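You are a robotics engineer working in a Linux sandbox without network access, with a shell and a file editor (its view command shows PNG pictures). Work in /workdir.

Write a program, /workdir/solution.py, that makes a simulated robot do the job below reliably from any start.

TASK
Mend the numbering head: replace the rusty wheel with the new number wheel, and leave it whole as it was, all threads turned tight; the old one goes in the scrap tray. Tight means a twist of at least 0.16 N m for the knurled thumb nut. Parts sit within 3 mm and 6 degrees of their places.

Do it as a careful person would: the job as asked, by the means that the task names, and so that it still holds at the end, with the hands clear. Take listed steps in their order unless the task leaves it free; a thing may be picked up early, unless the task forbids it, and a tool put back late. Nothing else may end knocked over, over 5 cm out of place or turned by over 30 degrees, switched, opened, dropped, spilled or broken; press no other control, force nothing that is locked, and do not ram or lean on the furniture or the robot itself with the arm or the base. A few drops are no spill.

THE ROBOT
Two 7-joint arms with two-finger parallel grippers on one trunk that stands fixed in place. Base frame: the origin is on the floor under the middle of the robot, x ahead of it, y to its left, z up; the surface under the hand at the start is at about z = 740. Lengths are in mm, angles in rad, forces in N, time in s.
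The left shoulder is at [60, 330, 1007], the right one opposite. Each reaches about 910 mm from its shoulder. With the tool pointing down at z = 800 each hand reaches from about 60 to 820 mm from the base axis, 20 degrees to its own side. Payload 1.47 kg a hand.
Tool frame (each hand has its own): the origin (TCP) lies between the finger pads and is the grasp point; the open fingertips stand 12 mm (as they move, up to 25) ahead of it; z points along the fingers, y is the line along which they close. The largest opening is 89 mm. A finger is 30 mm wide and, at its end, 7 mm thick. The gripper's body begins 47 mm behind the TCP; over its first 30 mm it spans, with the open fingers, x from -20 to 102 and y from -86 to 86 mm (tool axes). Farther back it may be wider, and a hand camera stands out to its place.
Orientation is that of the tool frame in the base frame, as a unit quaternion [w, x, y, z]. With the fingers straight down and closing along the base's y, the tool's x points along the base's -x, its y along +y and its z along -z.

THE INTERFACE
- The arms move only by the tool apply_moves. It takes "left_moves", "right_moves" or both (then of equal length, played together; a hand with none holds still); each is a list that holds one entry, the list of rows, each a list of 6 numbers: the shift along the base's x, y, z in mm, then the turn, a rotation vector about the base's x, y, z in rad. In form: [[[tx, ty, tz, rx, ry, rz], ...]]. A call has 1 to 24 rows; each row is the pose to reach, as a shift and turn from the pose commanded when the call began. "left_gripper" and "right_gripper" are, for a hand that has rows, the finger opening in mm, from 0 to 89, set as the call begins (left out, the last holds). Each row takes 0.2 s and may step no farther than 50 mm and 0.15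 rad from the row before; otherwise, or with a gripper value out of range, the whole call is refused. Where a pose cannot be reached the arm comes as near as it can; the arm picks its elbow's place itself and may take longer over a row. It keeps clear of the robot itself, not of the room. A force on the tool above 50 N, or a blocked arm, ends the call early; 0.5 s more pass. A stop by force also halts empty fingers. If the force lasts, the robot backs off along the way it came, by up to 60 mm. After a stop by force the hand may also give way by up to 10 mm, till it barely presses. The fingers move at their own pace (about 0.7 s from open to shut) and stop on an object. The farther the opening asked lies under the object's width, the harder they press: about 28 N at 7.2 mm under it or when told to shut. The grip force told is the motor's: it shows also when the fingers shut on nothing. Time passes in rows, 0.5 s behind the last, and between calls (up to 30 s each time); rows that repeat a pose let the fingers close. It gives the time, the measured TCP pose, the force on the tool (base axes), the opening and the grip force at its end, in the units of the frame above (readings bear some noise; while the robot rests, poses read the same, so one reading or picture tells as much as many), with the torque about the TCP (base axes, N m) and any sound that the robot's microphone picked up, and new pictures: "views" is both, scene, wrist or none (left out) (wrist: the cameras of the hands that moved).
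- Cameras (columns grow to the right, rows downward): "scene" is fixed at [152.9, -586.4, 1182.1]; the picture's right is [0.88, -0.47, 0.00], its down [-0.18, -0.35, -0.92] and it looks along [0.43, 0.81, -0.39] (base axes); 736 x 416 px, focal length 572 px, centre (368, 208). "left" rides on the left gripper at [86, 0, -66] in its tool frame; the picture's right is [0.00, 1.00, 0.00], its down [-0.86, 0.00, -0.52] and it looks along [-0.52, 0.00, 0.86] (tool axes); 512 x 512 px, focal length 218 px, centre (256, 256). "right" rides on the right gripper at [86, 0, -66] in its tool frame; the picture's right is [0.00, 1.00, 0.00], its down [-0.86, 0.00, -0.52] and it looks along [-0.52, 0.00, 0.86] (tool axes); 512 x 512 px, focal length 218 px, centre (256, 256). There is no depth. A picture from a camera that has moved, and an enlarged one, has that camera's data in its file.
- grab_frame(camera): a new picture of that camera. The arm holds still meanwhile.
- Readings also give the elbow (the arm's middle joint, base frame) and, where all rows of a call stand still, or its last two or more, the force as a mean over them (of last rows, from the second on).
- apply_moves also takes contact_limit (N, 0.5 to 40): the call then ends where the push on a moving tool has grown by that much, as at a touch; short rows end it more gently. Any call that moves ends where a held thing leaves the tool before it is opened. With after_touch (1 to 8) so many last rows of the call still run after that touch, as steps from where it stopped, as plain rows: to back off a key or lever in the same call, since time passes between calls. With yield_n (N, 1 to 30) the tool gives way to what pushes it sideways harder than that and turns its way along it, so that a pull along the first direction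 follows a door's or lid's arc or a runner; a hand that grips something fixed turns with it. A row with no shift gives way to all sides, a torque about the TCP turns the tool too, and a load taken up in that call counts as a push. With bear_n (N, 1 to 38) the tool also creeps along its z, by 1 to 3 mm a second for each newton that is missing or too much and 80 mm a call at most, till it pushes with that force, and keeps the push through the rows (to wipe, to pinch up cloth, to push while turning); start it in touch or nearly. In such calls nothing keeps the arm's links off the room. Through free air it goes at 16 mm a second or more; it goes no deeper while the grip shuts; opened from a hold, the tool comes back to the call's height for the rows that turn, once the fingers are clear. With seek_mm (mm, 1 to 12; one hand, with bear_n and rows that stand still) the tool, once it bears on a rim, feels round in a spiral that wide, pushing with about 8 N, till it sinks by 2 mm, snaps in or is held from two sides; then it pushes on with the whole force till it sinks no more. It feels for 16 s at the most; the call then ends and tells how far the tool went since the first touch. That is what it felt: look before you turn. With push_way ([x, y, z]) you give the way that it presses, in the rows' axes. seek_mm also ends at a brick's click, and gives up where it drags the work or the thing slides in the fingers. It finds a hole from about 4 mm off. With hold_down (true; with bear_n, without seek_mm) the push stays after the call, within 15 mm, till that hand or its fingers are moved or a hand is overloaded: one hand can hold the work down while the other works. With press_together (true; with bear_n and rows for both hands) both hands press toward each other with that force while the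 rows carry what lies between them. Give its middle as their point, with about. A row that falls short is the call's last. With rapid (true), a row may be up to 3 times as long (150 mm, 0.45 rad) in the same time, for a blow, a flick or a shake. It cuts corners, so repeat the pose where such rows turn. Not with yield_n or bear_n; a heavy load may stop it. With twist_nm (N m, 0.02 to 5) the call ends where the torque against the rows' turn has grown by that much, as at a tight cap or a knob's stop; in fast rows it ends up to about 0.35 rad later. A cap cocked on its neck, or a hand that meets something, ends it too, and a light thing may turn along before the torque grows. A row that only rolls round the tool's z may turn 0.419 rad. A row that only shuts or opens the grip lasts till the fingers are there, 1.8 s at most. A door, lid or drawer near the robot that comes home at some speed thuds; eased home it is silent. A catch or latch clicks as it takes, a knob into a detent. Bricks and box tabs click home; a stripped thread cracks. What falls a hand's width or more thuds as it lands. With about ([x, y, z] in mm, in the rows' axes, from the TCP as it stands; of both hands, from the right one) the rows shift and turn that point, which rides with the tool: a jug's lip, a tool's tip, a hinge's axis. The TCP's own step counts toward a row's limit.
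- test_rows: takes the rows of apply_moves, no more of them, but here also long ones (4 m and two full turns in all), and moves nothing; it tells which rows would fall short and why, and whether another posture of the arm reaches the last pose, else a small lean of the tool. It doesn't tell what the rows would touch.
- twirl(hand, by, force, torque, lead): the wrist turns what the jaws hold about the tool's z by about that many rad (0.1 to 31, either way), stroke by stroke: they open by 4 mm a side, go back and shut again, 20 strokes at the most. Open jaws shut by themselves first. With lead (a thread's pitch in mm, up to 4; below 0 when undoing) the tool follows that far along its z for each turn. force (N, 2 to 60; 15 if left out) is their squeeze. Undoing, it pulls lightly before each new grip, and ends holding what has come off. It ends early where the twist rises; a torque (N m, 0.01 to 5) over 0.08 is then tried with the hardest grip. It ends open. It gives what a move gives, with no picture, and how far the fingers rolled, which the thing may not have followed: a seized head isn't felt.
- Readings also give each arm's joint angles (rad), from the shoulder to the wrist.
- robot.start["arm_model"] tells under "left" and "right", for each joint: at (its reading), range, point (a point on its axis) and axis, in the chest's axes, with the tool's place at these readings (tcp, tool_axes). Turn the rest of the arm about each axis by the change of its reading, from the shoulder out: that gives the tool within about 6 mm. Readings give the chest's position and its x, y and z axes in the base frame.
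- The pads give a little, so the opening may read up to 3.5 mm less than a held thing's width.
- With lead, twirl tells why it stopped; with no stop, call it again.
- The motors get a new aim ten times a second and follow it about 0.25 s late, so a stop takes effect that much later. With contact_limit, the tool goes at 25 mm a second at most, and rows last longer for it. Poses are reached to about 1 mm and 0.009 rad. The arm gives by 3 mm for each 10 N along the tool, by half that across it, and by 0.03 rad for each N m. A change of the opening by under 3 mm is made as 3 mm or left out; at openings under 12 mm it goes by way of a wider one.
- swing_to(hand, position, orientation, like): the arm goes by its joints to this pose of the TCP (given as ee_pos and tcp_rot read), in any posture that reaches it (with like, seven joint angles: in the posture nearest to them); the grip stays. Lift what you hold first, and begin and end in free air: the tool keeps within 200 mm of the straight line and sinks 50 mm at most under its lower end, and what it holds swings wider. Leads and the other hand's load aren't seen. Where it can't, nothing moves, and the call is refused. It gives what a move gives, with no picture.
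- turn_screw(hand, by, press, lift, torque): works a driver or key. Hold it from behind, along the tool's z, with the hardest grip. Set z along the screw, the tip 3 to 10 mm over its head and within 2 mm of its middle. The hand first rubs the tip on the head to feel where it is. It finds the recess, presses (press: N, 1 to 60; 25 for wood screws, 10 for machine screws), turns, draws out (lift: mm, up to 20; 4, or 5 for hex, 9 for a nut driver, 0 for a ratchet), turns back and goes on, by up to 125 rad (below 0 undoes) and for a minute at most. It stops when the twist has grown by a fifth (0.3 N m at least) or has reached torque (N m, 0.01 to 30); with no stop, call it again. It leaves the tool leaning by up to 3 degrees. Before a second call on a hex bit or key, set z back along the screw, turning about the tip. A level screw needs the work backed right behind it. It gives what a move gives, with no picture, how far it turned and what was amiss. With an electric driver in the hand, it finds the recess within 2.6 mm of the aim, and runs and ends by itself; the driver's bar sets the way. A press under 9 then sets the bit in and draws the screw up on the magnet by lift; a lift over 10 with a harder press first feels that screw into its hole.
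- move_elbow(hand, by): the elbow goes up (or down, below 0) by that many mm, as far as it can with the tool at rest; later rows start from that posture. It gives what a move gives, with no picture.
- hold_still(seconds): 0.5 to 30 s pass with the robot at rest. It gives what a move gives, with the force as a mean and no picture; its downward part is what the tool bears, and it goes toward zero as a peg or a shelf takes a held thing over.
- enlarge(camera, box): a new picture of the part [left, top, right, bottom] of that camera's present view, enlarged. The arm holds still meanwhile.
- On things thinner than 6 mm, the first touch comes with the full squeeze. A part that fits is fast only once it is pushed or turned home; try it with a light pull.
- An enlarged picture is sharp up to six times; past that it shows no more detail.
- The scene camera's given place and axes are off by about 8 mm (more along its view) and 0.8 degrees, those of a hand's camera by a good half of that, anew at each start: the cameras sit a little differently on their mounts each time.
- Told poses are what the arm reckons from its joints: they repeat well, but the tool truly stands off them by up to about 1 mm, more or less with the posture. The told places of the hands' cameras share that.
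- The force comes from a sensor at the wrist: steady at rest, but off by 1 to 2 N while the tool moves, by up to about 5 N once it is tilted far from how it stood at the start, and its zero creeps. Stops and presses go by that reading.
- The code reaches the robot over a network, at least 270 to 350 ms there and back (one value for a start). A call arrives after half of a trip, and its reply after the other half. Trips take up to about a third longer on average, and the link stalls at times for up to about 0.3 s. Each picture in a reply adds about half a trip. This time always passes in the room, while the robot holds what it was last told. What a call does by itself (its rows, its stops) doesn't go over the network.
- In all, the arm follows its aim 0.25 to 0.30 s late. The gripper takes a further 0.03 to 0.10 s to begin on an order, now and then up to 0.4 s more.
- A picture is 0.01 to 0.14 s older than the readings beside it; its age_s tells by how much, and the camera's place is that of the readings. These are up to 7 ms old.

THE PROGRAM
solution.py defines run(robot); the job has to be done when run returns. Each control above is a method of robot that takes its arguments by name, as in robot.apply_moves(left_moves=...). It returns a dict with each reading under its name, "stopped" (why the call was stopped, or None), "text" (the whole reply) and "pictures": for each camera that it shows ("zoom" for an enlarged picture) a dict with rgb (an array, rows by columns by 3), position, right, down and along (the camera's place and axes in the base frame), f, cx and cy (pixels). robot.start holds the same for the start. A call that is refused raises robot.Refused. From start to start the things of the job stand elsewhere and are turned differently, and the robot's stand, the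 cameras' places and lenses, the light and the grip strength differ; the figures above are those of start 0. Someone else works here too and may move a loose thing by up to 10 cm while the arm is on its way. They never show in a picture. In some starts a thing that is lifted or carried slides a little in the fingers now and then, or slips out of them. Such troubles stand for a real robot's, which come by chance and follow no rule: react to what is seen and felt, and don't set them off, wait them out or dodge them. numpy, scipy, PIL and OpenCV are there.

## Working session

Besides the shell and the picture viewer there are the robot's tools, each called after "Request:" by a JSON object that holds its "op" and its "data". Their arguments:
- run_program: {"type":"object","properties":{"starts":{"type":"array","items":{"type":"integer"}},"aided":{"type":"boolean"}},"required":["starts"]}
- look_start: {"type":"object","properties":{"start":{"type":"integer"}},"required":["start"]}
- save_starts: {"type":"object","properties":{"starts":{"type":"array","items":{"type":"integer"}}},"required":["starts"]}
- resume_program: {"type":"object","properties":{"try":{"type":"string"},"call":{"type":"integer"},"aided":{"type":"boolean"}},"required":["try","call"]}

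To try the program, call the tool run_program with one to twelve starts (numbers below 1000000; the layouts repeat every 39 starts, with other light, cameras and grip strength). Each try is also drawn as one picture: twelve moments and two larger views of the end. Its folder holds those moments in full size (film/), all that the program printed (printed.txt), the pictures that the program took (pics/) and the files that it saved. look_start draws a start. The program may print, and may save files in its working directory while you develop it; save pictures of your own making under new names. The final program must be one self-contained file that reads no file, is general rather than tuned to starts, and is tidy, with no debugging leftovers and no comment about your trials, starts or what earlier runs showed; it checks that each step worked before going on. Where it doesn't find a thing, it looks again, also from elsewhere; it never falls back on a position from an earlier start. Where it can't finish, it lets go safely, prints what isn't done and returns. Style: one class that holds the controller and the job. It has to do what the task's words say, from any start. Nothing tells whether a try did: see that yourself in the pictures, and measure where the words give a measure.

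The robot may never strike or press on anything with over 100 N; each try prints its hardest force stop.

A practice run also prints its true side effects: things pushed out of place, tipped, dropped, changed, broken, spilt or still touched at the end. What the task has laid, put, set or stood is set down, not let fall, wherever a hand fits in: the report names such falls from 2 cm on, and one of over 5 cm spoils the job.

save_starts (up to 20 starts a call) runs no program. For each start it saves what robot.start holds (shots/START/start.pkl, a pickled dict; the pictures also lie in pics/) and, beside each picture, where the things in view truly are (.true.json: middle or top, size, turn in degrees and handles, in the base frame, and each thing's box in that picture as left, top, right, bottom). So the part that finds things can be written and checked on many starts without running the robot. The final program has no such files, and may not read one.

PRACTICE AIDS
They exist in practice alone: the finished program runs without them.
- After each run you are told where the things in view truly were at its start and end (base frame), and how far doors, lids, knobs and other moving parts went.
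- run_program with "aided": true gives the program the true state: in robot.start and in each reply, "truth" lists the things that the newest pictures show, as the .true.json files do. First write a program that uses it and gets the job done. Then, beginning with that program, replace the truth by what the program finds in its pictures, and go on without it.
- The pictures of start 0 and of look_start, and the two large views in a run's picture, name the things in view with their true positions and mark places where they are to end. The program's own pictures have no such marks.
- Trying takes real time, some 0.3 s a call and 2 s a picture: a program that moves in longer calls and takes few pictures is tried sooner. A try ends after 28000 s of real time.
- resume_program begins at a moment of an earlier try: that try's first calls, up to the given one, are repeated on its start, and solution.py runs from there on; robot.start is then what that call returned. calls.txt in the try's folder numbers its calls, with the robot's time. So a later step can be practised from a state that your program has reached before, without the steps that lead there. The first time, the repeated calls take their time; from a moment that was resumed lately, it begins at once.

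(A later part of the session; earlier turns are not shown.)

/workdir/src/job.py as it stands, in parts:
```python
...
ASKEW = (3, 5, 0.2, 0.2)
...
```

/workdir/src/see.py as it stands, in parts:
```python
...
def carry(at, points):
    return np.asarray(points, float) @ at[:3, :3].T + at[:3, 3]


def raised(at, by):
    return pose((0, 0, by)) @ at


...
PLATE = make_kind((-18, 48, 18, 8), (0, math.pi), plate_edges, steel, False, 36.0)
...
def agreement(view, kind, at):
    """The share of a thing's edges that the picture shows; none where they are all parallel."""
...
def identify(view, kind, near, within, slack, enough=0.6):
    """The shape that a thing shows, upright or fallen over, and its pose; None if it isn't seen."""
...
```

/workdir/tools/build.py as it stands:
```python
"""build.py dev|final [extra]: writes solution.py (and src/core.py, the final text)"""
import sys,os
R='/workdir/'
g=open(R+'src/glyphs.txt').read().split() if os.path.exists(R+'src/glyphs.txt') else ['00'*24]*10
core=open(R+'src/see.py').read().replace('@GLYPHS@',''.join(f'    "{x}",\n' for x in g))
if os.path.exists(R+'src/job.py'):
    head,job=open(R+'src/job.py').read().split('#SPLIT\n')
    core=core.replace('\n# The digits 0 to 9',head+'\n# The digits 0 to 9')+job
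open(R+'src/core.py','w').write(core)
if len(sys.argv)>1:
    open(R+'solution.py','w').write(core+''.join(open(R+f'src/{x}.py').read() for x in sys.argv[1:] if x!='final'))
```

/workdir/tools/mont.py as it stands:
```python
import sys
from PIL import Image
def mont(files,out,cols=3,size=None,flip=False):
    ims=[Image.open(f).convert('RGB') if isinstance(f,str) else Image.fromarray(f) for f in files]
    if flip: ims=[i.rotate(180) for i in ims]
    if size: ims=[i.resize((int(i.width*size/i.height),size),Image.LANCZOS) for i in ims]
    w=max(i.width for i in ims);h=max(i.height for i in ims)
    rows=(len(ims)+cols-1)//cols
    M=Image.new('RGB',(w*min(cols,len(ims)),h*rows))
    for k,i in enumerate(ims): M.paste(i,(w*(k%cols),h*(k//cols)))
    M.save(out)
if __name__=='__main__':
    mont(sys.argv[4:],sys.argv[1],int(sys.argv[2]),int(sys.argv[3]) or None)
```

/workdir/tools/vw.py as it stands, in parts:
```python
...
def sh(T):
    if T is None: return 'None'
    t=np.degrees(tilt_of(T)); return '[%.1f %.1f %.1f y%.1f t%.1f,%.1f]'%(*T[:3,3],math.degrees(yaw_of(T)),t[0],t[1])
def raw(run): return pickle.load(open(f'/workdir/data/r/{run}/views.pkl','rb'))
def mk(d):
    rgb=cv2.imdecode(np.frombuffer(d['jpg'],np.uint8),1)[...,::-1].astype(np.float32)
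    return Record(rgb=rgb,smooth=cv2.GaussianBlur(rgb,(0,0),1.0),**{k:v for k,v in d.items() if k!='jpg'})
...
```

```bash
cd /workdir && sed -n 420,800p src/job.py
```

```text
        """Measures how the held part lies in the fingers; False if it isn't seen there."""
        part = hand.part
        view = self.look_at(hand, part.kind, part.pose, 16)
        guesses = [raised(part.pose, -slid) @ pose(yaw=turn)
                   for turn in part.kind.turns if turn < DIGIT_ANGLE for slid in (0, 4)]
        found = best_fit(view, part.shape, guesses, IN_HAND, 0.5)
        if found is not None:
            self.note(part, found)
            self.read(part, view)
            hand.grip = inv(self.where(hand)) @ part.pose
        return found is not None

    # ------------------------------------------------------------ getting to know the work place

    def survey(self):
        """Finds the things of the job, and maps where the table is bare."""
        views = []
        for hand in sorted(self.hands, key=lambda hand: hand.side * hand.aim[1, 3]):
            lookout = pose((520, hand.side * 210, self.table + HIGH_UP))
            if not self.swing(hand, lookout):
                self.cross(hand, lookout)
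        for hand in self.hands:
            view = self.look(hand)
            red, blue, _ = tints(view, plane([520, hand.side * 100, self.table], (130, 250), 8), 2)
            hand.tint = view.tint = np.add(hand.tint, [np.median(red), np.median(blue)])
            views.append(view)
        missing = [thing for thing in self.things
                   if not any(self.sight(hand, thing) for hand in self.hands)]
        for thing in missing:
            self.search(thing, self.hands[0])
        bare = np.zeros(self.ground.shape[:2], bool)
        for view in views:
            red, blue, light = tints(view, self.ground, 2)
            bare |= table_top(red, blue) & (light > 45)
            eye = view.camera[:3, 3]
            rays = (eye - self.ground) / (eye[2] - self.table)
            for at, shape in self.solids():
                for z in np.linspace(0, shape.box[3], 5):
                    behind = carry(inv(at), self.ground + z * rays)
                    bare |= outside(shape.box, behind, shape.round) < 18
        self.bare = cv2.morphologyEx(bare.astype(np.uint8), cv2.MORPH_CLOSE, np.ones((5, 5))) > 0

    def choose_worker(self):
        """The hand that works on the head: it has to reach it, and better the rest too."""
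        def cost(hand):
            beyond = sum(self.spare(hand, raised(thing.pose, 25)) < 10
                         for thing in (self.tray, self.new))
            return self.strain(hand, raised(self.head.pose, SHAFT_TIP)) + 3 * beyond, \
                -self.spare(hand, self.head.pose)

        self.worker = min(self.hands, key=cost)

    def picture_head(self, hand, at):
        """Goes to a pose and sees the head; gives the told camera and the head as seen by it."""
        self.travel(hand, at, 89)
        view = self.look(hand, carry(self.head.pose, 60 * UP), 95)
        found = recognise(view, HEAD, self.head.pose, 45, ROUGH, 0.7)
        return None if found is None else Record(hand=hand, camera=view.camera, head=found)

    def calibrate(self):
        """Finds how the cameras truly sit: the head stands level, and stays put as a hand turns."""
        for attempt in range(4):
            self.choose_worker()
            hand, helper = self.worker, self.other(self.worker)
            above = raised(self.head.pose, TRAVEL_HEIGHT + 15 * attempt)
            afar = self.within_reach(helper, raised(above, 50))
            shots = [self.picture_head(helper, self.with_wrist(helper, afar, -2.85))]
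            inward = -hand.side * math.copysign(1, self.wrist(hand, above))
            shots += [self.picture_head(hand, above @ pose(yaw=inward * turn))
                      for turn in (0, 1.1, 2.2)]
            front, shots = shots[1], [shot for shot in shots if shot]
            if front and sum(shot.hand is hand for shot in shots) > 1 and self.reconcile(shots):
                self.head.pose = pose(self.head.pose[:3, 3], yaw_of(front.head))
                self.head.kind = STAND
                return
            self.search(self.head, hand)
        raise RuntimeError("the pictures of the head don't agree")

    def reconcile(self, shots):
        """Solves for the cameras' errors and the head's place; False if the shots disagree."""
        turns, equations, values = {}, [], []
        for shot in shots:
            axes = shot.camera[:3, :3]
            turn = turns.setdefault(shot.hand.name, pose(tilt=-tilt_of(shot.head) @ axes))
            nut = carry(shot.camera @ turn @ inv(shot.camera) @ shot.head, NUT_TOP * UP)
            equations.append(np.hstack([-axes * (hand is shot.hand) for hand in self.hands]
                                       + [np.eye(3, 2)]))
            values.append(nut - (self.table + NUT_TOP) * UP)
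        equations, values = np.vstack(equations), np.concatenate(values)
        answer = np.linalg.lstsq(equations, values, rcond=None)[0]
        if abs(equations @ answer - values).max() > 1.5 or abs(answer[:6]).max() > 30:
            return False
        for hand, shift in zip(self.hands, (answer[:3], answer[3:6])):
            hand.fix = pose(shift) @ turns.get(hand.name, np.eye(4))
        self.head.pose = pose((*answer[6:], self.table))
        return True

    def feel_height(self):
        """Touches the nut's top with shut fingers, which tells the height of all else."""
        hand = self.worker
        touch = pose(carry(self.head.pose, (NUT_TOP + FINGERTIP) * UP), yaw_of(hand.aim))
        self.travel(hand, touch, 0)
        self.wait(hand, rows=4)
        for _ in range(3):
            self.go(hand, raised(touch, -15), contact_limit=5)
            self.go(hand, raised(hand.aim, -2.8))
            if self.where(hand)[2, 3] > hand.aim[2, 3] + 1.6:
                error = self.where(hand)[2, 3] - touch[2, 3]
                self.table += error
                for thing in self.things:
                    thing.pose = raised(thing.pose, error)
                for each in self.hands:
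                    each.fix = pose(error * each.mount[2, :3]) @ each.fix
                self.rise(hand)
                return
        raise RuntimeError("the nut can't be felt where it is seen")

    def list_parts(self):
        """The parts that have to come off, from the nut down to the rusty wheel."""
        hand = self.worker
        angle, z = np.meshgrid(np.linspace(-0.5, 0.5, 9), np.linspace(3, 8, 4))
        rim = np.dstack([-21 * np.cos(angle), 21 * np.sin(angle), z])
        seats = STACK_FOOT + WHEEL_HEIGHT * np.arange(WHEELS)[::-1]
        for back in (0, 30, 60):
            self.travel(hand, self.head.pose @ pose((-back, 0, 0)), 56)
            view = self.look(hand, carry(self.head.pose, 65 * UP), 55)
            shares = [rust(*tints(view, carry(self.head.pose, rim + seat * UP), 0.5)[:2]).mean()
                      for seat in seats]
            if max(shares) > 0.15:
                break
        else:
            raise RuntimeError("no rusty wheel is to be seen in the head")
        rusty = int(np.argmax(shares))
        self.new.seat = seats[rusty]
        parts = [self.make_thing("thumb nut", NUT, NUT_FOOT),
                 self.make_thing("end plate", PLATE, PLATE_FOOT),
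                 *(self.make_thing("number wheel", WHEEL, seat) for seat in seats[:rusty]),
                 self.make_thing("rusty wheel", RUSTY, seats[rusty])]
        for part in parts:
            part.pose = raised(self.head.pose, part.seat)
        self.things += parts
        return parts

    # ------------------------------------------------------------ room to work in

    def solids(self, but=None):
        """The poses and shapes of what stands on the table."""
        return [(self.head.pose, COLUMN)] + [(thing.pose, thing.shape) for thing in self.things
                                             if thing is not but and not thing.on_shaft]

    def heights(self, but):
        """A map of how high things stand; what isn't known as bare table counts as tall."""
        heights = np.where(self.bare, 0, 400)
        for at, shape in self.solids(but):
            covered = outside(shape.box, carry(inv(at), self.ground), shape.round) < 0
            heights = np.maximum(heights, covered * shape.box[3])
        return heights

    def cells(self, points):
        """Where some points lie in a map of the table."""
        cells = np.rint((points[:, :2] - self.ground[0, 0, :2]) / self.cell).astype(int)
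        return tuple(np.clip(cells, 0, np.array(self.bare.shape) - 1).T)

    def distance_to(self, mask):
        return cv2.distanceTransform(np.uint8(~mask), cv2.DIST_L2, 5) * self.cell

    def best_pose(self, part, choices, shut=False):
        """Of some (hand, pose, cost), the hand and pose that cost least, counting what is near."""
        points = {width: hand_points(0, 0) if shut else hand_points(width, PLAY)
                  for width in (part.shape.width, PLATE_LENGTH)}
        solids, room = self.solids(part), self.distance_to(~self.bare)

        def cost(choice):
            hand, at, extra = choice
            placed = carry(at, points[self.span(part, at)])
            gaps = np.array([gap_to(*solid, placed) for solid in solids])
            overlap = np.maximum([*3 - gaps, self.table - placed[:, 2].min()], 0).sum()
            unknown = np.mean(ramp(room[self.cells(placed)], 20, 0) ** 2)
            return (extra + 2 * ramp(gaps, 15, 3).sum() + 12 * overlap + 600 * unknown
                    + self.strain(hand, at) + 0.4 * abs(self.wrist_turn(hand, at)))

        best = min(choices, key=cost)
        return best[0], best[1], cost(best)

    def free_spot(self, part, hands):
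        """A fresh place on the bare table, near the head, where these hands can get at a part."""
        def away(point):
            return norm(self.ground[..., :2] - point[:2], axis=2)

        heights = self.heights(part)
        lacks = [125 - self.distance_to(heights > 60), 4 * (80 - self.distance_to(heights > 0)),
                 380 - self.ground[..., 0]]
        lacks += [4 * (70 - away(at[:3, 3])) for at in part.spots[-2:]]
        for hand in hands:
            lacks += [3 * (away(hand.shoulder) - 610), 340 - away(hand.shoulder),
                      3 * (-130 - hand.side * self.ground[..., 1])]
        lacks += [0.2 * (220 - away(twin.pose[:3, 3])) for twin in self.things
                  if twin is not part and twin.kind is part.kind and not twin.on_shaft]
        cost = np.maximum(lacks, 0).sum(axis=0) + 0.1 * away(self.head.pose[:3, 3])
        return level(pose(self.ground[np.unravel_index(cost.argmin(), cost.shape)]), self.table)

    def turning_place(self, hand):
        """A place on the table with room for the hand to lean far over, toward its arm."""
        room = self.distance_to((self.heights(hand.part) > 0) & (self.ground[..., 0] > 340))
        track = np.outer(np.arange(-80, 281, 40), [1, 0, 0])
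        foot = level(pose(hand.shoulder), self.table)
        places = [foot @ pose(yaw=bearing) @ pose((far, 0, 0), math.pi + turn)
                  for bearing, far, turn in product(np.arange(-15, 16) * 0.06, (500, 480),
                                                    (0, -0.3, 0.3, -0.6, 0.6))]

        def cost(at):
            lack = np.maximum(125 - room[self.cells(carry(at, track))], 0)
            return norm(lack) + 20 * abs(self.wrist(hand, at)) + 0.03 * apart(at, hand.aim)

        return min(places, key=cost)

    # ------------------------------------------------------------ taking and setting down

    @staticmethod
    def grasps(part, shifts=(0,), leans=(0,)):
        """The hand poses that hold a part by two parallel faces, with enough of them covered."""
        yaws = (np.arange(10) + 0.5) * DIGIT_ANGLE if part.shape.round else (0, math.pi)
        depths = (0, -0.6 * part.shape.box[3]) if part.shape.quarters == 1 else (0,)
        holds = product([0], yaws, depths)
        if part.kind is PLATE:
            deeper = shortfall(PLATE_LENGTH) - shortfall(PLATE.width)
            holds = [*product((-13, 15, 43), yaws, depths),
                     *product([15], (math.pi / 2, -math.pi / 2), [deeper])]
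        corners = [(shift + np.sign(lean) * (abs(lean) < SAFE_LEAN) * FINGER_WIDTH / 2, lean)
                   for shift, lean in product(shifts, leans)]
        return [part.pose @ pose((spot, 0, 0), yaw)
                @ leaning((x, 0, part.shape.grip_height - FINGERTIP), lean) @ pose(-deeper * UP)
                for (spot, yaw, deeper), (x, lean) in product(holds, corners) if x * lean < 4.5]

    @staticmethod
    def is_square(part, grip):
        """Whether a part held like this can be mounted or stood up without a new grasp."""
        any_turn = part.shape.round and (part.shape is not WHEEL or not part.oriented)
        return ((any_turn or abs(yaw_of(grip)) < 0.6 * DIGIT_ANGLE) and norm(tilt_of(grip)) < 0.06
                and abs(grip[0, 3]) < max(part.shape.box[1:3]) / 2)

    def choose_grasp(self, part, wanted, looks=()):
        """A hand and a grasp for a loose part; one that needs a second grasp later costs more.

        looks: where a hand has hovered. It moves on while digits are unread, and else stays.
        """
        choices = []
        for at in self.grasps(part, (0, -6, 6, -11, 11), (0, *LEANS, *-LEANS)):
            square, lean = self.is_square(part, inv(at) @ part.pose), norm(tilt_of(at))
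            aside, _, above = (inv(at) @ self.middle(part))[:3, 3]
            cost = 40 * lean + 400 * max(lean - SAFE_LEAN, 0)
            cost += 0.4 * abs(aside) + 0.2 * abs(above + part.shape.grip_height)
            turns = [norm(row_between(before, at)[3:]) for before in looks]
            if part.shape is WHEEL and not part.oriented:
                cost += 6 * sum(turn < 1 for turn in turns)
            elif turns and turns[-1] < 0.1:
                cost -= 3 * (len(looks) - 1)
            cost += 30 * sum(apart(before, at) < 8 and abs(yaw_of(inv(before) @ at)) < 0.3
                             for before in self.blocked)
            choices += [(hand, at, cost + 10 * (not square or hand is not wanted))
                        for hand in self.hands]
        hand, at, cost = self.best_pose(part, choices)
        if cost == math.inf:
            raise RuntimeError(f"the {part.name} is out of reach")
        return hand, at, cost

    def descend(self, hand, part, goal, leeway):
        if self.lower(hand, goal) > leeway:
            self.blocked.append(goal)
            raise InterruptedError(f"the hand met something on its way to the {part.name}")

    def grip(self, hand, part, grasp):
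        """Goes down over a part, shuts the fingers and checks that they hold it and no more."""
        width = self.span(part, grasp)
        self.descend(hand, part, grasp, 2.5)
        self.wait(hand, 0)
        if self.opening(hand) > width + 1:
            self.wait(hand, rows=3)
        if not -3.5 < self.opening(hand) - width < 2.3:
            self.blocked.append(grasp)
            self.wait(hand, np.clip(self.opening(hand) + 4, width + PLAY, 89))
            raise InterruptedError(f"the fingers missed the {part.name}")
        self.hold(hand, part)

    def hold(self, hand, part):
        hand.part, hand.grip = part, inv(self.where(hand)) @ part.pose
        hand.grip[1, 3] = 0

    def way_out(self, part):
        """The shift along the ground that brings a part most into the open."""
        points, middle = outline(part.shape, part.pose, 4), self.middle(part)
        solids, room = self.solids(part), self.distance_to(~self.bare)

        def cost(shift):
            gaps = np.array([[gap_to(*solid, points + share * shift) for solid in solids]
                             for share in np.linspace(0.1, 1, 10)])
            fall = self.ground_under(middle) - self.ground_under(pose(1.3 * shift) @ middle)
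            return (np.maximum(-gaps, 0).sum() / 10 + ramp(gaps[-1], 25, 0).sum() + abs(fall)
                    + 3 * ramp(room[self.cells(points + shift)], 60, 0).mean())

        return min(np.vstack([ring_edge(far, 0, 72)[:, :3] for far in (25, 50)]), key=cost)

    def drag_free(self, part):
        """Slides a part into the open under shut fingers; False if they don't get down to it."""
        top = carry(self.middle(part), part.shape.box[3] * UP) + FINGERTIP * UP
        choices = [(hand, pose(top, k * math.tau / 24) @ pose((x, 0, 0)), 0.3 * abs(x))
                   for hand, k, x in product(self.hands, range(24), (0, -8, 8, -16, 16))]
        hand, press, cost = self.best_pose(part, choices, shut=True)
        if cost == math.inf:
            return False
        self.travel(hand, press, 0)
        if self.lower(hand, raised(press, -4), 5) > 10:
            self.rise(hand)
            return False
        self.go(hand, raised(hand.aim, -2.5))
        self.go(hand, pose(self.way_out(part)) @ hand.aim, contact_limit=15)
        self.blocked.clear()
        part.drags += 1
        return True

    def find(self, part, wanted):
        """Looks where a part is now: on the shaft, or else somewhere on the table."""
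        if part.on_shaft and self.see_on_shaft(part):
            return
        part.pose = level(part.pose, self.ground_under(part.pose))
        hand, grasp, _ = self.choose_grasp(part, wanted)
        self.travel(hand, level(grasp, grasp[2, 3]), 70)
        self.search(part, hand)
        if part.dropped and apart(part.pose, self.tray.pose) < 130:
            self.sight(hand, self.tray)

    def pick_up(self, part, wanted):
        """Takes a loose part after a last look from just above it, which also reads its digits."""
        looks, may_drag = [], part.dropped
        for _ in range(6):
            hand, grasp, cost = self.choose_grasp(part, wanted, looks)
            cost += 30 * sum(apart(before, grasp) < 30 for before in self.blocked)
            if may_drag and part.shape.quarters != 1 and cost > 80 + 15 * part.drags:
                if self.drag_free(part):
                    raise InterruptedError(f"the {part.name} is hemmed in")
                may_drag = False
            tall = part.shape.box[3] + np.ptp(outline(part.shape, part.pose)[:, 2])
            hover = raised(grasp, max(20, tall + 3))
            off = row_between(hand.aim, hover)
            if norm(off[:3]) < 8 and norm(off[3:]) < 0.15:
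                self.go(hand, hover)
                self.grip(hand, part, grasp)
                self.rise(hand)
                return hand
            self.travel(hand, hover, self.span(part, grasp) + PLAY)
            self.descend(hand, part, hover, 5)
            view = self.look_at(hand, part.kind, part.pose, 14)
            enough = 0.72 if norm(tilt_of(part.pose)) < 0.1 else 0.58
            shape, found = identify(view, part.kind, part.pose, 15, ON_TABLE, enough)
            if found is not None:
                part.shape = shape
                self.note(part, found)
                self.read(part, view)
                part.pose = self.settled(part.pose)
            elif not (part.dropped and self.is_hidden(hand, part)):
                self.blocked.append(grasp)
                raise InterruptedError(f"the {part.name} is no longer where it was seen")
            looks.append(hover)
        raise InterruptedError(f"no grasp suits the {part.name}")

    def draw_off(self, hand):
        """Lifts the held part off the shaft, giving way where it binds."""
        part = hand.part
        for _ in range(4):
            if self.go(hand, raised(hand.aim, max(SHAFT_TIP + 5 - self.height(part), 1)),
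                       contact_limit=12):
                part.on_shaft = False
                self.rise(hand)
                return
            self.go(hand, pose(GIVE * self.force(hand)) @ hand.aim)
        self.let_go(hand, WIDE_PLAY)
        raise InterruptedError(f"the {part.name} sticks on the shaft")

    def take_off(self, part):
        """Takes the topmost part off the shaft."""
        hand = self.worker
```

```bash
cd /workdir && sed -n 800,1140p src/job.py; cat src/dev.py src/exp4.py
```

```text
        hand = self.worker
        if part.kind is NUT:
            self.unscrew(hand, part)
        else:
            part.pose = level(part.pose, part.pose[2, 3])
            clear = [at for at in self.grasps(part)
                     if abs(yaw_of(inv(self.head.pose) @ at)) < 0.6 * DIGIT_ANGLE]
            grasp = min(clear, key=lambda at: self.strain(hand, raised(at, 20))
                        + 0.4 * abs(self.wrist_turn(hand, at)) + apart(at, self.middle(part)))
            self.travel(hand, grasp, self.span(part, grasp) + WIDE_PLAY)
            self.go(hand, at_height(grasp, self.table + SHAFT_TIP + 28))
            self.grip(hand, part, grasp)
        self.draw_off(hand)
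        return hand

    def set_down(self, hand, at):
        """Lowers the held part, from a hand pose, till it stands; False if it met something."""
        part, there = hand.part, at @ hand.grip
        at = raised(at, self.ground_under(there) - outline(part.shape, there)[:, 2].min())
        self.travel(hand, at)
        self.go(hand, raised(at, 32), step=30)
        if not 1 < self.lower(hand, raised(at, -6), 6) < 11:
            self.rise(hand)
            return False
        self.let_go(hand, PLAY)
        part.pose = level(part.pose, self.ground_under(part.pose))
        self.rise(hand)
        return True

    def park(self, hand, wanted=None):
        """Sets the held part on a free spot that the hand which needs it next reaches too."""
        part = hand.part
        for _ in range(3):
            self.see_held(hand)
            spot = self.free_spot(part, (hand, wanted or self.worker))
            part.spots.append(spot)
            turned = self.with_wrist(hand, spot, np.clip(self.wrist(hand, hand.aim), -2.6, 2.6))
            at = turned @ pose(yaw=yaw_of(hand.grip)) @ inv(hand.grip)
            lean = tilt_of(at) * SAFE_LEAN / max(norm(tilt_of(at)), SAFE_LEAN)
            if self.set_down(hand, pose(at[:3, 3], yaw_of(at), lean)):
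                return True
        raise RuntimeError(f"there is no room for the {part.name}")

    def tip_over(self, hand, part, edge, beyond):
        """Grips a part anew, to so far beyond an edge of its foot, and tips it over that edge."""
        grasp = edge @ leaning((FINGER_WIDTH * math.cos(MOST_LEAN) - beyond, 0, 1.3), MOST_LEAN)
        tipped = edge @ pose(tilt=(0, -math.pi / 2, 0)) @ inv(edge) @ grasp
        self.let_go(hand, 0.9 * part.kind.width)
        self.go(hand, raised(hand.aim, 5))
        self.go(hand, raised(grasp, 6))
        self.grip(hand, part, grasp)
        self.go(hand, raised(grasp, 18))
        self.go(hand, raised(tipped, 18))
        self.lower(hand, raised(tipped, beyond - 3), 5)

    def stand_up(self, hand):
        """Turns a part that had fallen over the right way up, by quarter turns on the table."""
        part, shape = hand.part, hand.part.shape
        if not self.is_square(part, hand.grip):
            self.park(hand, hand)
            return
        at = raised(self.turning_place(hand), -hand.grip[2, 3])
        self.travel(hand, at)
        if self.is_twisted(hand):
            self.cross(hand, raised(at, 200))
            self.swing(hand, hand.aim)
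            self.cross(hand, at)
        self.see_held(hand)
        if self.lower(hand, raised(at, -6), 6) > 15:
            raise InterruptedError(f"there is no room to turn the {part.name} over")
        edge = level(part.pose, self.table) @ pose(yaw=-yaw_of(hand.grip))
        edge = edge @ pose((shape.box[0], 0, 0))
        if shape.quarters == 2:
            self.tip_over(hand, part, edge, -1.3)
            part.shape, edge = part.kind.fallen[1], edge @ pose((-shape.box[3], 0, 0))
        self.tip_over(hand, part, edge, 3.0)
        self.let_go(hand, PLAY)
        part.shape, part.pose = part.kind, edge @ pose((-part.kind.box[1], 0, 0))
        self.go(hand, raised(hand.aim, 40))
        self.go(hand, raised(part.pose, TRAVEL_HEIGHT))

    def tray_pose(self, part, hands):
        """A hand and a pose that set a wheel in the tray, and the cost of that."""
        places = [self.tray.pose @ pose((x, y, TRAY_FLOOR + part.kind.grip_height), yaw)
                  for x, y in product((-20, -10, 0, 10, 20), (-12, 0, 12))
                  for yaw in np.arange(12) * math.tau / 12]
        return self.best_pose(part, [
            (hand, at @ pose(tilt=(0, lean, 0)),
             10 * (hand is not self.worker) + 0.1 * apart(at, self.tray.pose) - 60 * lean)
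            for hand, at, lean in product(hands, places, (0, -0.2, -0.4))])

    def in_tray(self, part):
        """Whether a part is within the tray's walls and touches its floor."""
        lowest = outline(part.shape, part.pose)[:, 2].min() - self.table
        return self.depth_in(self.tray, part.pose) > 6 and lowest < TRAY_FLOOR + 11

    def scrap(self, hand):
        """Sets the held wheel down in the tray, or within reach of the hand that can."""
        part = hand.part
        for _ in range(4):
            wanted, at, cost = self.tray_pose(part, self.hands)
            if cost == math.inf:
                raise RuntimeError("the scrap tray is out of reach")
            if wanted is not hand:
                _, at, own = self.tray_pose(part, [hand])
                if hand is self.worker or own > cost + 20:
                    self.park(hand, wanted)
                    return False
            before = self.tray.pose
            self.travel(hand, raised(at, TRAVEL_HEIGHT))
            self.search(self.tray, hand)
            if apart(self.tray.pose, before) > 12:
                continue
            self.see_held(hand)
            if self.set_down(hand, self.tray_pose(part, [hand])[1]):
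                self.search(self.tray, hand)
                self.search(part, hand)
                return self.in_tray(part)
        return False

    # ------------------------------------------------------------ putting parts on the shaft

    def move_part(self, hand, moves, **options):
        """Runs moves, given as poses in base axes, about the held part's origin."""
        pivot = pose((hand.aim @ hand.grip)[:3, 3])
        return self.play(hand, [row_between(hand.aim, pivot @ move @ inv(pivot) @ hand.aim)
                                for move in moves], **options)

    def wobble(self, hand, push):
        """Rocks the part round, so that its bore's low side hooks over the edge it rests on."""
        moves = []
        for share in np.arange(1, 21) / 20:
            swell = min(1, 4 * math.sin(math.pi * share))
            way = carry(pose(yaw=2 * math.tau * share), [swell, 0, 0])
            moves.append(pose(-push * way - 1.5 * UP, tilt=0.05 * np.cross(UP, way)))
        self.move_part(hand, moves)

    def slide_on(self, hand, foot, enough):
        """Pushes the held part down the shaft toward a height, till it is near enough."""
        part = hand.part
        for push in (2.5, 2.5, 3.5, 4.5, None):
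            self.go(hand, raised(hand.aim, foot - 4 - self.height(part)), contact_limit=7)
            if self.height(part) < foot + enough:
                return
            if push:
                self.wobble(hand, push)
        self.draw_off(hand)
        raise InterruptedError(f"the {part.name} doesn't go down the shaft")

    def mount(self, hand):
        """Puts the held part in its place in the head; True once it is seen to sit right."""
        part = hand.part

        def held_well():
            return self.see_held(hand) and part.oriented and self.is_square(part, hand.grip)

        def seated():
            seat = raised(self.head.pose, part.seat)
            if part.kind is NUT:
                seat = self.stroke_start(hand, part.seat, -1) @ pose(
                    -NUT.grip_height * UP, yaw_of(hand.grip))
            return seat @ inv(hand.grip)

        if not (hand is self.worker and held_well()):
            self.park(hand)
            return False
        self.travel(hand, seated())
        self.see_head(hand)
        if not held_well():
            return False
        self.go(hand, raised(seated(), SHAFT_TIP + 5 - part.seat))
        part.on_shaft = True
        if part.kind is NUT:
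            self.start_thread(hand)
            self.screw_down(hand, part)
        else:
            self.slide_on(hand, part.seat, 5)
            self.let_go(hand, WIDE_PLAY)
        if not self.see_on_shaft(part):
            return False
        off = row_between(raised(self.head.pose, part.seat), part.pose)
        return abs(off[2]) < 1.5 and norm(off[3:5]) < 0.06 and (
            part.kind is NUT or abs(off[5]) < 0.055)

    # ------------------------------------------------------------ the nut

    def stroke_start(self, hand, foot, way):
        """The pose that grips the nut with room for a stroke; way is 1 to undo, -1 to tighten."""
        return self.with_wrist(hand, raised(self.head.pose, foot + NUT.grip_height),
                               -way * hand.side * STROKE / 2)

    def roll(self, hand, angle, lead=0.0, step=ROLL_STEP, opening=None, **options):
        """Rolls the hand about its axis, after its fingers have moved; False at a stop."""
        turns = np.linspace(0, angle, math.ceil(abs(angle) / step - 1e-6) + 1)
        axis = hand.aim[:3, 2]
        return self.play(hand, [[0, 0, lead * turn, *turn * axis] for turn in turns], opening,
                         **options)

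    def wind_back(self, hand, nut, way):
        """Lets the nut go and turns back for the next stroke."""
        hand.part = None
        start = self.stroke_start(hand, self.height(nut), way)
        self.roll(hand, self.wrist_turn(hand, start), opening=NUT.width + PLAY)
        if norm(row_between(hand.aim, start) * [1, 1, 1, 60, 60, 10]) > 0.7:
            self.go(hand, start)

    def is_loose(self, hand):
        """Pulls lightly at the gripped nut: True if it comes along."""
        rest = at_height(hand.aim, self.where(hand)[2, 3])
        self.play(hand, [row_between(hand.aim, raised(rest, 2.8))] * 2)
        if self.where(hand)[2, 3] > rest[2, 3] + 1.3:
            return True
        self.go(hand, rest)
        return False

    def unscrew(self, hand, nut):
        """Turns the nut, stroke by stroke, till it is off its thread, and keeps hold of it."""
        start = self.stroke_start(hand, self.height(nut), 1)
        self.travel(hand, start, NUT.width + WIDE_PLAY)
        self.grip(hand, nut, start)
        for stroke in range(16):
            self.roll(hand, STROKE, THREAD_LEAD)
            if self.is_loose(hand):
                self.thread = self.thread or stroke * STROKE
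                return
            self.wind_back(hand, nut, 1)
            self.wait(hand, 0)
            self.hold(hand, nut)
        raise RuntimeError("the nut doesn't come off")

    def start_thread(self, hand):
        """Sets the nut on the shaft and turns it about its own axis till the thread has it."""
        self.slide_on(hand, SHAFT_TIP - 5, 2.5)
        for press in (1.2, 0):
            moves = [pose((THREAD_LEAD * turn - press) * UP, turn)
                     for turn in np.linspace(0, -STROKE / 2, 21)]
            if not self.move_part(hand, moves, twist_nm=0.14):
                self.let_go(hand, WIDE_PLAY)
                raise InterruptedError("the nut binds at the start of its thread")
        if self.is_loose(hand):
            self.draw_off(hand)
            raise InterruptedError("the nut hasn't found its thread")

    def screw_down(self, hand, nut):
        """Runs the nut down its thread, slowly toward the end, and tightens it."""
        quick = 0.88 * self.thread - STROKE
        for _ in range(16):
            nut.pose = at_height(nut.pose, self.table + max(self.height(nut), nut.seat))
            self.wind_back(hand, nut, -1)
            self.wait(hand, 0)
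            self.hold(hand, nut)
            left, free = STROKE, True
            while free and left > 0.1:
                most, step = (quick, ROLL_STEP) if quick > 1 else (1.38, 0.06)
                angle = min(left, most)
                free = self.roll(hand, -angle, THREAD_LEAD, step, twist_nm=0.1)
                left, quick = left - angle, quick - angle
            if not free and self.tighten(hand, nut):
                return
        raise RuntimeError("the nut doesn't get tight")

    def tighten(self, hand, nut):
        """Grips the nut anew and twists it in small steps; True if it stood the twist."""
        hand.part = None
        back = 0.8 if hand.side * self.wrist(hand, hand.aim) < 1.5 else 0
        self.roll(hand, back, opening=NUT.width + PLAY)
        self.wait(hand, rows=4)
        idle, most = self.twist(hand), 0.0
        self.wait(hand, 0)
        self.hold(hand, nut)
        for _ in range(22):
            self.play(hand, [[0, 0, 0, 0, 0, -0.035]] * 4)
            most = max(most, self.twist(hand) - idle)
            if most >= TWIST_AIM:
                break
        self.let_go(hand, WIDE_PLAY)
        return most >= TWIST_TIGHT

    # ------------------------------------------------------------ the job

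    def bring(self, part, deliver):
        """Takes a part and delivers it, again and again till that has worked."""
        trouble = f"the {part.name} doesn't end up in its place"
        for _ in range(16):
            try:
                wanted = self.tray_pose(part, self.hands)[0] if part.kind is RUSTY else self.worker
                hand = next((hand for hand in self.hands if hand.part is part), None)
                if hand is None:
                    self.find(part, wanted)
                    if part.kind is RUSTY and self.in_tray(part):
                        return
                    hand = self.take_off(part) if part.on_shaft else self.pick_up(part, wanted)
                if part.shape.quarters and part.kind is not RUSTY:
                    self.stand_up(hand)
                elif deliver(hand):
                    return
            except InterruptedError as setback:
                trouble = str(setback)
        raise RuntimeError(trouble)

    def mend(self):
        self.survey()
        self.calibrate()
        self.feel_height()
        *above, rusty = self.list_parts()
        stages = ([(part, self.park) for part in above], [(rusty, self.scrap)],
                  [(self.new, self.mount)], [(part, self.mount) for part in reversed(above)])
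        for stage in stages:
            for part, deliver in stage:
                self.bring(part, deliver)
            self.to_do.pop(0)

    def withdraw(self, hand):
        """Leaves what the hand holds on the shaft or on the table, and goes aside."""
        if hand.part and hand.part.on_shaft:
            self.let_go(hand, WIDE_PLAY)
        elif hand.part:
            self.park(hand)
        self.rest(hand)

    def run(self):
        troubles = (RuntimeError, InterruptedError, self.robot.Refused)
        try:
            self.mend()
            print("The head is mended and its nut is tight; the rusty wheel is in the scrap tray.")
        except troubles as trouble:
            print(f"Stopped: {trouble}. Not done: {'; '.join(self.to_do)}.")
        for hand in self.hands * 2:
            try:
                self.withdraw(hand)
            except troubles as trouble:
                print(f"While the {hand.name} hand was being cleared: {trouble}.")


def run(robot):
    Mender(robot).run()


# ================= dev hooks =================
import time as _time, pickle as _pickle, os as _os, sys as _sys, traceback as _tb
_T0=_time.time(); _D=Record(log=None,n=0,me=None,Q=[],calls=0,faces=[],views=[],events=[])
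np.set_printoptions(suppress=True,linewidth=250,precision=1)
def _sh(T):
    if T is None: return 'None'
    t=np.degrees(tilt_of(T)); return '[%.1f %.1f %.1f y%.1f t%.1f,%.1f]'%(*T[:3,3],math.degrees(yaw_of(T)),t[0],t[1])
def _log(*a): print(*a,file=_D.log)
def _stack():
    return '>'.join(f.name for f in _tb.extract_stack() if hasattr(Mender,f.name) and f.name not in('run','mend','bring','play','go','look','travel','take'))
_agree0,_best0,_read0=agreement,best_fit,read_wheel
for _k in ('WHEEL','RUSTY','NUT'): globals()[_k+'2'],globals()[_k+'1']=globals()[_k].fallen
def agreement(*a):
    r=_agree0(*a); _D.Q.append(r); return r
def best_fit(view,kind,guesses,slack,enough=.6):
    _D.Q=[]; r=_best0(view,kind,guesses,slack,enough); name=[k for k,v in globals().items() if v is kind][0]
    _log(f'    FIT p{view.n} {name} q{max(_D.Q):.2f} n{len(_D.Q)} {_sh(r)}'); _D.views[view.n]['fits'].append((name,guesses,slack,r,max(_D.Q))); return r
def read_wheel(view,wheel):
    r=_read0(view,wheel); _log('    READ',None if r is None else round(yaw_of(inv(wheel)@r)/DIGIT_ANGLE),_sh(r)); _D.views[view.n]['read']=(wheel,r); return r
class _Spy:
    def __init__(s,r): s.r=r; s.start=r.start; s.Refused=r.Refused; s.last=None
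    def __getattr__(s,k):
        def f(**kw):
            _D.calls+=1; s.last=getattr(s.r,k)(**kw); return s.last
        return f
class Dev(Mender):
    def play(s,hand,rows,opening=None,**o):
        try: return super().play(hand,rows,opening,**o)
        except InterruptedError as e: _log('  !!',e); raise
        finally:
            r=s.reading; n=hand.name; st=r['stopped'] or ''
            ex=[l[:110] for l in r['text'].split('\n') if not l.startswith(('clock','left_','right_','chest','left j','right j','stopped','truth'))]
            if 'views' in o: ex=[t['yaw'] for t in r.get('truth',[]) if 'nut' in t['name']]
            st='CONTACT' if "row's line" in st else st[8:120]
            _log(f"{_D.calls} {r['clock']:.0f}s {n[0]} {_stack()} {_sh(s.where(hand))} aim{row_between(s.where(hand),hand.aim)[:3]} F{s.force(hand)} M{s.twist(hand)} o{s.opening(hand)} j{r[n+'_joint angles'][2]:.1f},{r[n+'_joint angles'][3]:.1f},{r[n+'_joint angles'][6]:.2f}",st,*ex)
    def look(s,hand,point=None,radius=None):
        v=super().look(hand,point,radius); v.n=len(_D.views); tr=s.robot.last.get('truth')
        cv2.imwrite(f'v{v.n:03d}.jpg',v.rgb[...,::-1].astype(np.uint8),[cv2.IMWRITE_JPEG_QUALITY,96,cv2.IMWRITE_JPEG_SAMPLING_FACTOR,cv2.IMWRITE_JPEG_SAMPLING_FACTOR_444])
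        _D.views.append(dict(jpg=open(f'v{v.n:03d}.jpg','rb').read(),camera=v.camera,tint=v.tint,f=v.f,centre=v.centre,truth=tr,fits=[],stack=_stack(),hand=s.where(hand))); _os.remove(f'v{v.n:03d}.jpg')
        near=[(t['name'][:9],t['centre'],t['yaw'],t['tilt']) for t in tr or [] if point is not None and 'centre' in t and 'head' not in _stack() and norm(np.array(t['centre'])-point)<14]
        _log(f'{_D.calls}   LOOK p{v.n} {hand.name[0]} {_stack()}',*near); return v
    def find(s,part,wanted):
        _log('== FIND',part.name,'real %.0f'%(_time.time()-_T0)); s.dump(); return s.wrap('find',part,wanted)
    def take_off(s,*a): return s.wrap('take_off',*a)
    def pick_up(s,*a): return s.wrap('pick_up',*a)
    def best_pose(s,part,c,**k):
        r=super().best_pose(part,c,**k); _log('    BEST',r[0].name[0],_sh(r[1]),'%.1f'%r[2]); return r
    def event(s,e):
        if not getattr(e,'told',0): _log('== SETBACK',e); _D.events.append(f"{s.reading['clock']:.0f}s {e}")
        if isinstance(e,Exception): e.told=1
    def wrap(s,name,*a):
        try: r=getattr(super(),name)(*a); _log('==',name,getattr(r,'name',r)); return r
        except InterruptedError as e: s.event(e); raise
    def swing(s,h,g): r=super().swing(h,g); _log('== SWING',r,h.name,s.reading['clock'],s.reading[h.name+'_joint angles'],s.reading['stopped']); return r
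    def park(s,*a): return s.wrap('park',*a)
    def stand_up(s,h): s.event(f'UP{h.part.shape.quarters}'); return s.wrap('stand_up',h)
    def scrap(s,*a): return s.wrap('scrap',*a)
    def mount(s,*a): return s.wrap('mount',*a)
    def reconcile(s,shots):
        r=super().reconcile(shots); _log('== CAL',r,len(shots),s.worker.name,[_sh(h.fix) for h in s.hands],_sh(s.head.pose)); return r
    def feel_height(s): super().feel_height(); _log('== TABLE %.2f'%s.table)
    def dump(s): _pickle.dump(dict(views=_D.views,bare=s.bare),open('views.pkl','wb'))
def run(robot):
    _D.log=open('log.txt','w',buffering=1); m=Dev(_Spy(robot))
    try: m.run()
    except BaseException: _log(_tb.format_exc()); raise
    finally:
        m.dump(); _log('real %.0f'%(_time.time()-_T0))
        if _D.events: print('; '.join(e.replace('the ','').replace(' from fingers','').replace('hand met something on its way to','MET').replace('is no longer where it was seen','GONE')[:34] for e in _D.events)[:260])

class Exp(Dev):
    """drops each part over the shaft a few times before it is mounted"""
    def true(s,part):
        for cam in (s.worker.name,'scene'):
            T=[t for t in s.robot.grab_frame(camera=cam).get('truth',[]) if 'centre' in t and t['name'][:7]==part.name.replace('thumb n','knurled').replace('new whe','new num')[:7]]
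            T=[t for t in T if not(772<t['centre'][2]<805 and norm(t['centre'][:2]-s.head.pose[:2,3])<5)]
            if T: return '%.0f,%.0f,%.0f/%.0f'%(*carry(inv(s.head.pose),T[0]['centre']),T[0]['tilt'])
    def drop(s,hand):
        part,rng=hand.part,s.rng
        if not(hand is s.worker and s.see_held(hand) and s.is_square(part,hand.grip)): s.park(hand); return False
        a=rng.uniform(0,math.tau); r=rng.uniform(0,3.3)**2
        at=s.head.pose@pose((r*math.cos(a),r*math.sin(a),0),rng.normal(0,.12))@inv(hand.grip); s.travel(hand,at)
        s.go(hand,raised(hand.aim,-rng.uniform(0,14))); hand.part=None; part.dropped=part.on_shaft=True; s.wait(hand,part.kind.width+15,rows=6)
        t=s.true(part); _log('== DROP',part.name,t); _D.events.clear(); s.blocked.clear(); part.drags=0; print(t,end=' '); return True
    def bring(s,part,deliver):
        if deliver!=s.mount: return super().bring(part,deliver)
        s.rng=np.random.default_rng(int(s.head.pose[0,3]*1000)); print(part.name[:3],end=': ')
        for k in range(3): super().bring(part,s.drop)
        super().bring(part,deliver); _D.events.clear()
Dev=Exp
```

```bash
cd /workdir && cat tools/vw.py; cat tools/keep.sh tools/lg.sh; ls data/r | grep 030
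```

```text
"""helpers for views.pkl"""
import sys,pickle,cv2,numpy as np,os
sys.path[:0]=['/workdir/src','/workdir/tools']
from core import *
import core
for _k in ('WHEEL','RUSTY','NUT'):
    for _n,_s in zip('21',getattr(core,_k).fallen): setattr(core,_k+_n,_s)
from mont import mont
np.set_printoptions(suppress=True,linewidth=200,precision=2)
def sh(T):
    if T is None: return 'None'
    t=np.degrees(tilt_of(T)); return '[%.1f %.1f %.1f y%.1f t%.1f,%.1f]'%(*T[:3,3],math.degrees(yaw_of(T)),t[0],t[1])
def raw(run): return pickle.load(open(f'/workdir/data/r/{run}/views.pkl','rb'))
def mk(d):
    rgb=cv2.imdecode(np.frombuffer(d['jpg'],np.uint8),1)[...,::-1].astype(np.float32)
    return Record(rgb=rgb,smooth=cv2.GaussianBlur(rgb,(0,0),1.0),**{k:v for k,v in d.items() if k!='jpg'})
def views(run): return [mk(d) for d in raw(run)['views']]
def draw(v,items,gain=1.0):
    im=np.ascontiguousarray(np.clip(v.rgb*gain,0,255).astype(np.uint8))
    for kind,at,col in items:
        if at is None: continue
        e=kind.edges(carry(inv(at),v.camera[:3,3]))
        for p in project(v,carry(at,e[:,:3])):
            if abs(p).max()<5000: cv2.circle(im,(int(round(p[0])),int(round(p[1]))),1,col,-1)
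    return im
def show(v,gain=1.0):
    return draw(v,[(getattr(core,f[0]),f[3] if f[3] is not None else f[1][0],(0,255,0) if f[3] is not None else (255,0,0)) for f in sorted(v.fits,key=lambda f:-f[4])[:1]],gain)
if __name__=='__main__':
    ims=[]
    for a in sys.argv[2:]:
        run,ps=a.split(':'); R=raw(run)['views']
        for p in ps.split(','):
            im=show(mk(R[int(p)])); cv2.putText(im,f'{run}:{p}',(5,25),0,0.8,(255,255,0),2); ims.append(im)
    mont(ims,'/workdir/view/'+sys.argv[1]+'.png',min(len(ims),3 if len(ims)<7 else 4),440 if len(ims)<7 else 340)
#!/bin/bash
# keep.sh 009 : copy logs and views of a try
for d in /workdir/runs/$1_start*; do s=${d##*start}; mkdir -p /workdir/data/r/$1_$s; cp $d/log.txt $d/views.pkl /workdir/data/r/$1_$s/ 2>/dev/null; done
#!/bin/bash
# lg.sh file from to : compact log lines
sed -n "$2,$3p" $1 | sed -E "s/\('numbering'.*//; s/(park|mount|scrap|feel_height)>\1/\1/; s/ +/ /g; s/\[ /[/g; s/ \]/]/g" | cut -c1-${4:-200}
030_12
030_19
030_25
030_3
030_34
030_7
```

```bash
cd /workdir && python3 tools/build.py && python3 tools/vw.py a1 030_3:137 030_7:157 030_19:131 030_12:150,152,154; grep -n "p15[0-9] " data/r/030_12/log.txt | cut -c1-200 | head -30
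```

```text
876:497   LOOK p150 l find>find>search>sight>spot
877:498   LOOK p151 l find>find>search>sight>look_at
878:    FIT p151 PLATE q0.22 n42 None
879:    FIT p151 PLATE q0.32 n56 None
880:499   LOOK p152 l find>find>search>sight>look_at
881:    FIT p152 PLATE q0.26 n14 None
882:    FIT p152 PLATE q0.00 n56 None
883:500   LOOK p153 l find>find>search>sight>look_at
884:    FIT p153 PLATE q0.27 n42 None
885:    FIT p153 PLATE q0.38 n56 None
887:502   LOOK p154 l find>find>search>sight>spot
888:503   LOOK p155 l find>find>search>sight>look_at
889:    FIT p155 PLATE q0.40 n42 None
890:    FIT p155 PLATE q0.43 n56 None
891:504   LOOK p156 l find>find>search>sight>look_at
892:    FIT p156 PLATE q0.00 n42 None
893:505   LOOK p157 l find>find>search>sight>look_at
894:    FIT p157 PLATE q0.00 n42 None
895:506   LOOK p158 l find>find>search>sight>look_at
896:    FIT p158 PLATE q0.00 n28 None
897:507   LOOK p159 l find>find>search>sight>look_at
898:    FIT p159 PLATE q0.03 n28 None
```

View /workdir/view/a1.png

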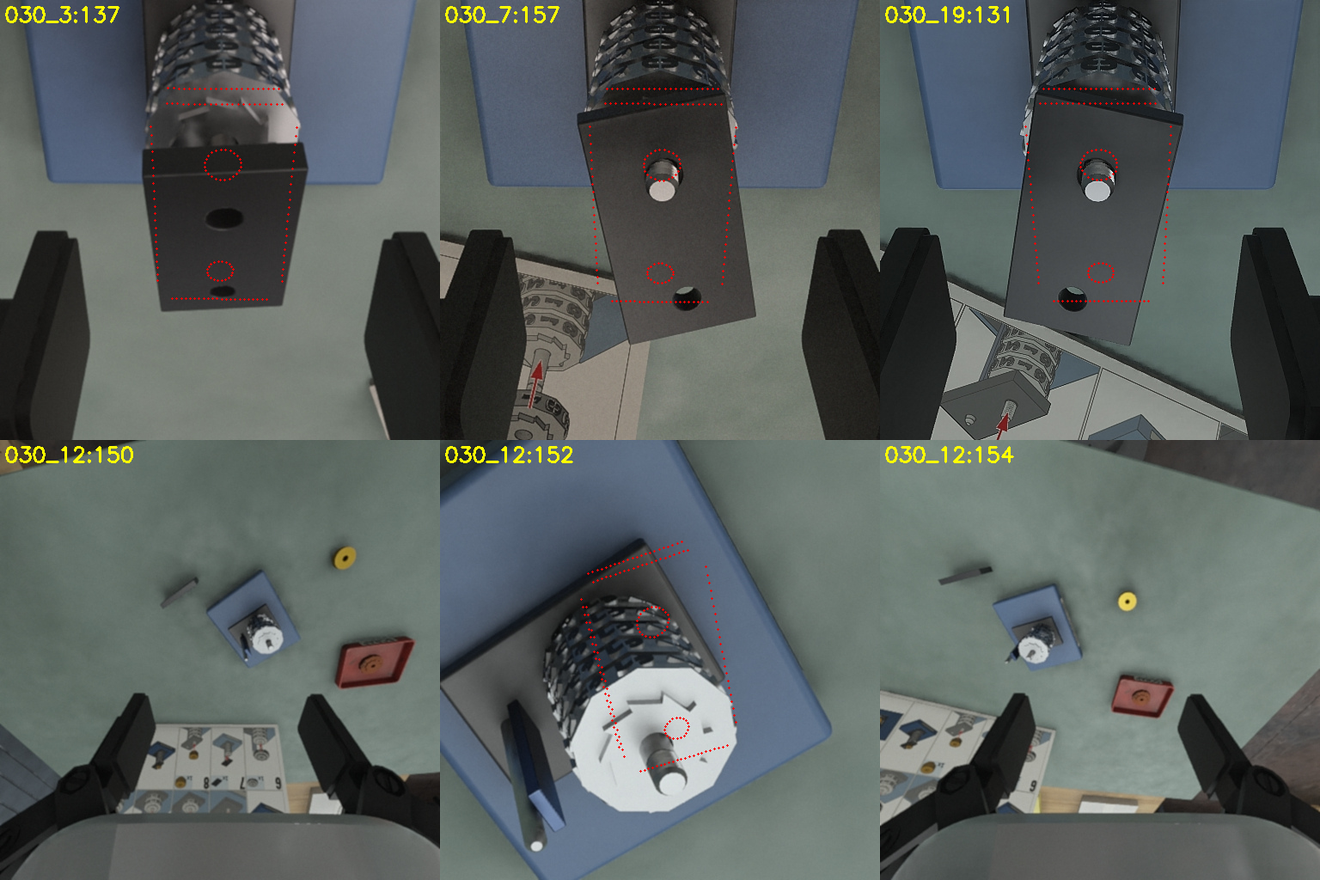

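```bash
cd /workdir && cat > /tmp/t1.py <<'E'
import sys,time; sys.path.insert(0,'/workdir/tools')
from vw import *
for run,p in (('030_3',137),('030_7',157),('030_19',131)):
    d=raw(run)['views'][p]; v=mk(d); seat=d['fits'][0][1][0]
    t=time.time(); s,f=identify(v,PLATE,raised(seat,8),30,ASKEW,0.5)
    print(run,sh(seat),sh(f),None if f is None else round(agreement(v,s,f),2),'%.1fs'%(time.time()-t),[(t['centre'],t['yaw'],t['tilt']) for t in d['truth'] if 'plate' in t['name']], None if f is None else carry(f,[15,0,4]))
E
python3 /tmp/t1.py
```

```text
030_3 [567.5 -135.3 832.7 y-33.6 t0.0,0.0] [569.0 -136.8 849.5 y-32.3 t7.3,16.5] 0.92 4.4s [([581.0, -144.0, 849.0], -122.0, 18)] [ 582.13 -145.06  848.71]
030_7 [677.8 57.4 832.7 y21.2 t0.0,0.0] [678.5 57.1 839.0 y30.8 t-3.2,-11.6] 0.81 4.5s [([690.0, 65.0, 845.0], 120.0, 168)] [690.34  65.03 845.06]
030_19 [603.1 -29.6 831.9 y23.0 t0.0,0.0] [603.2 -29.2 839.0 y13.1 t10.5,-6.0] 0.81 4.4s [([618.0, -27.0, 845.0], -76.0, 12)] [617.32 -26.68 845.01]
```

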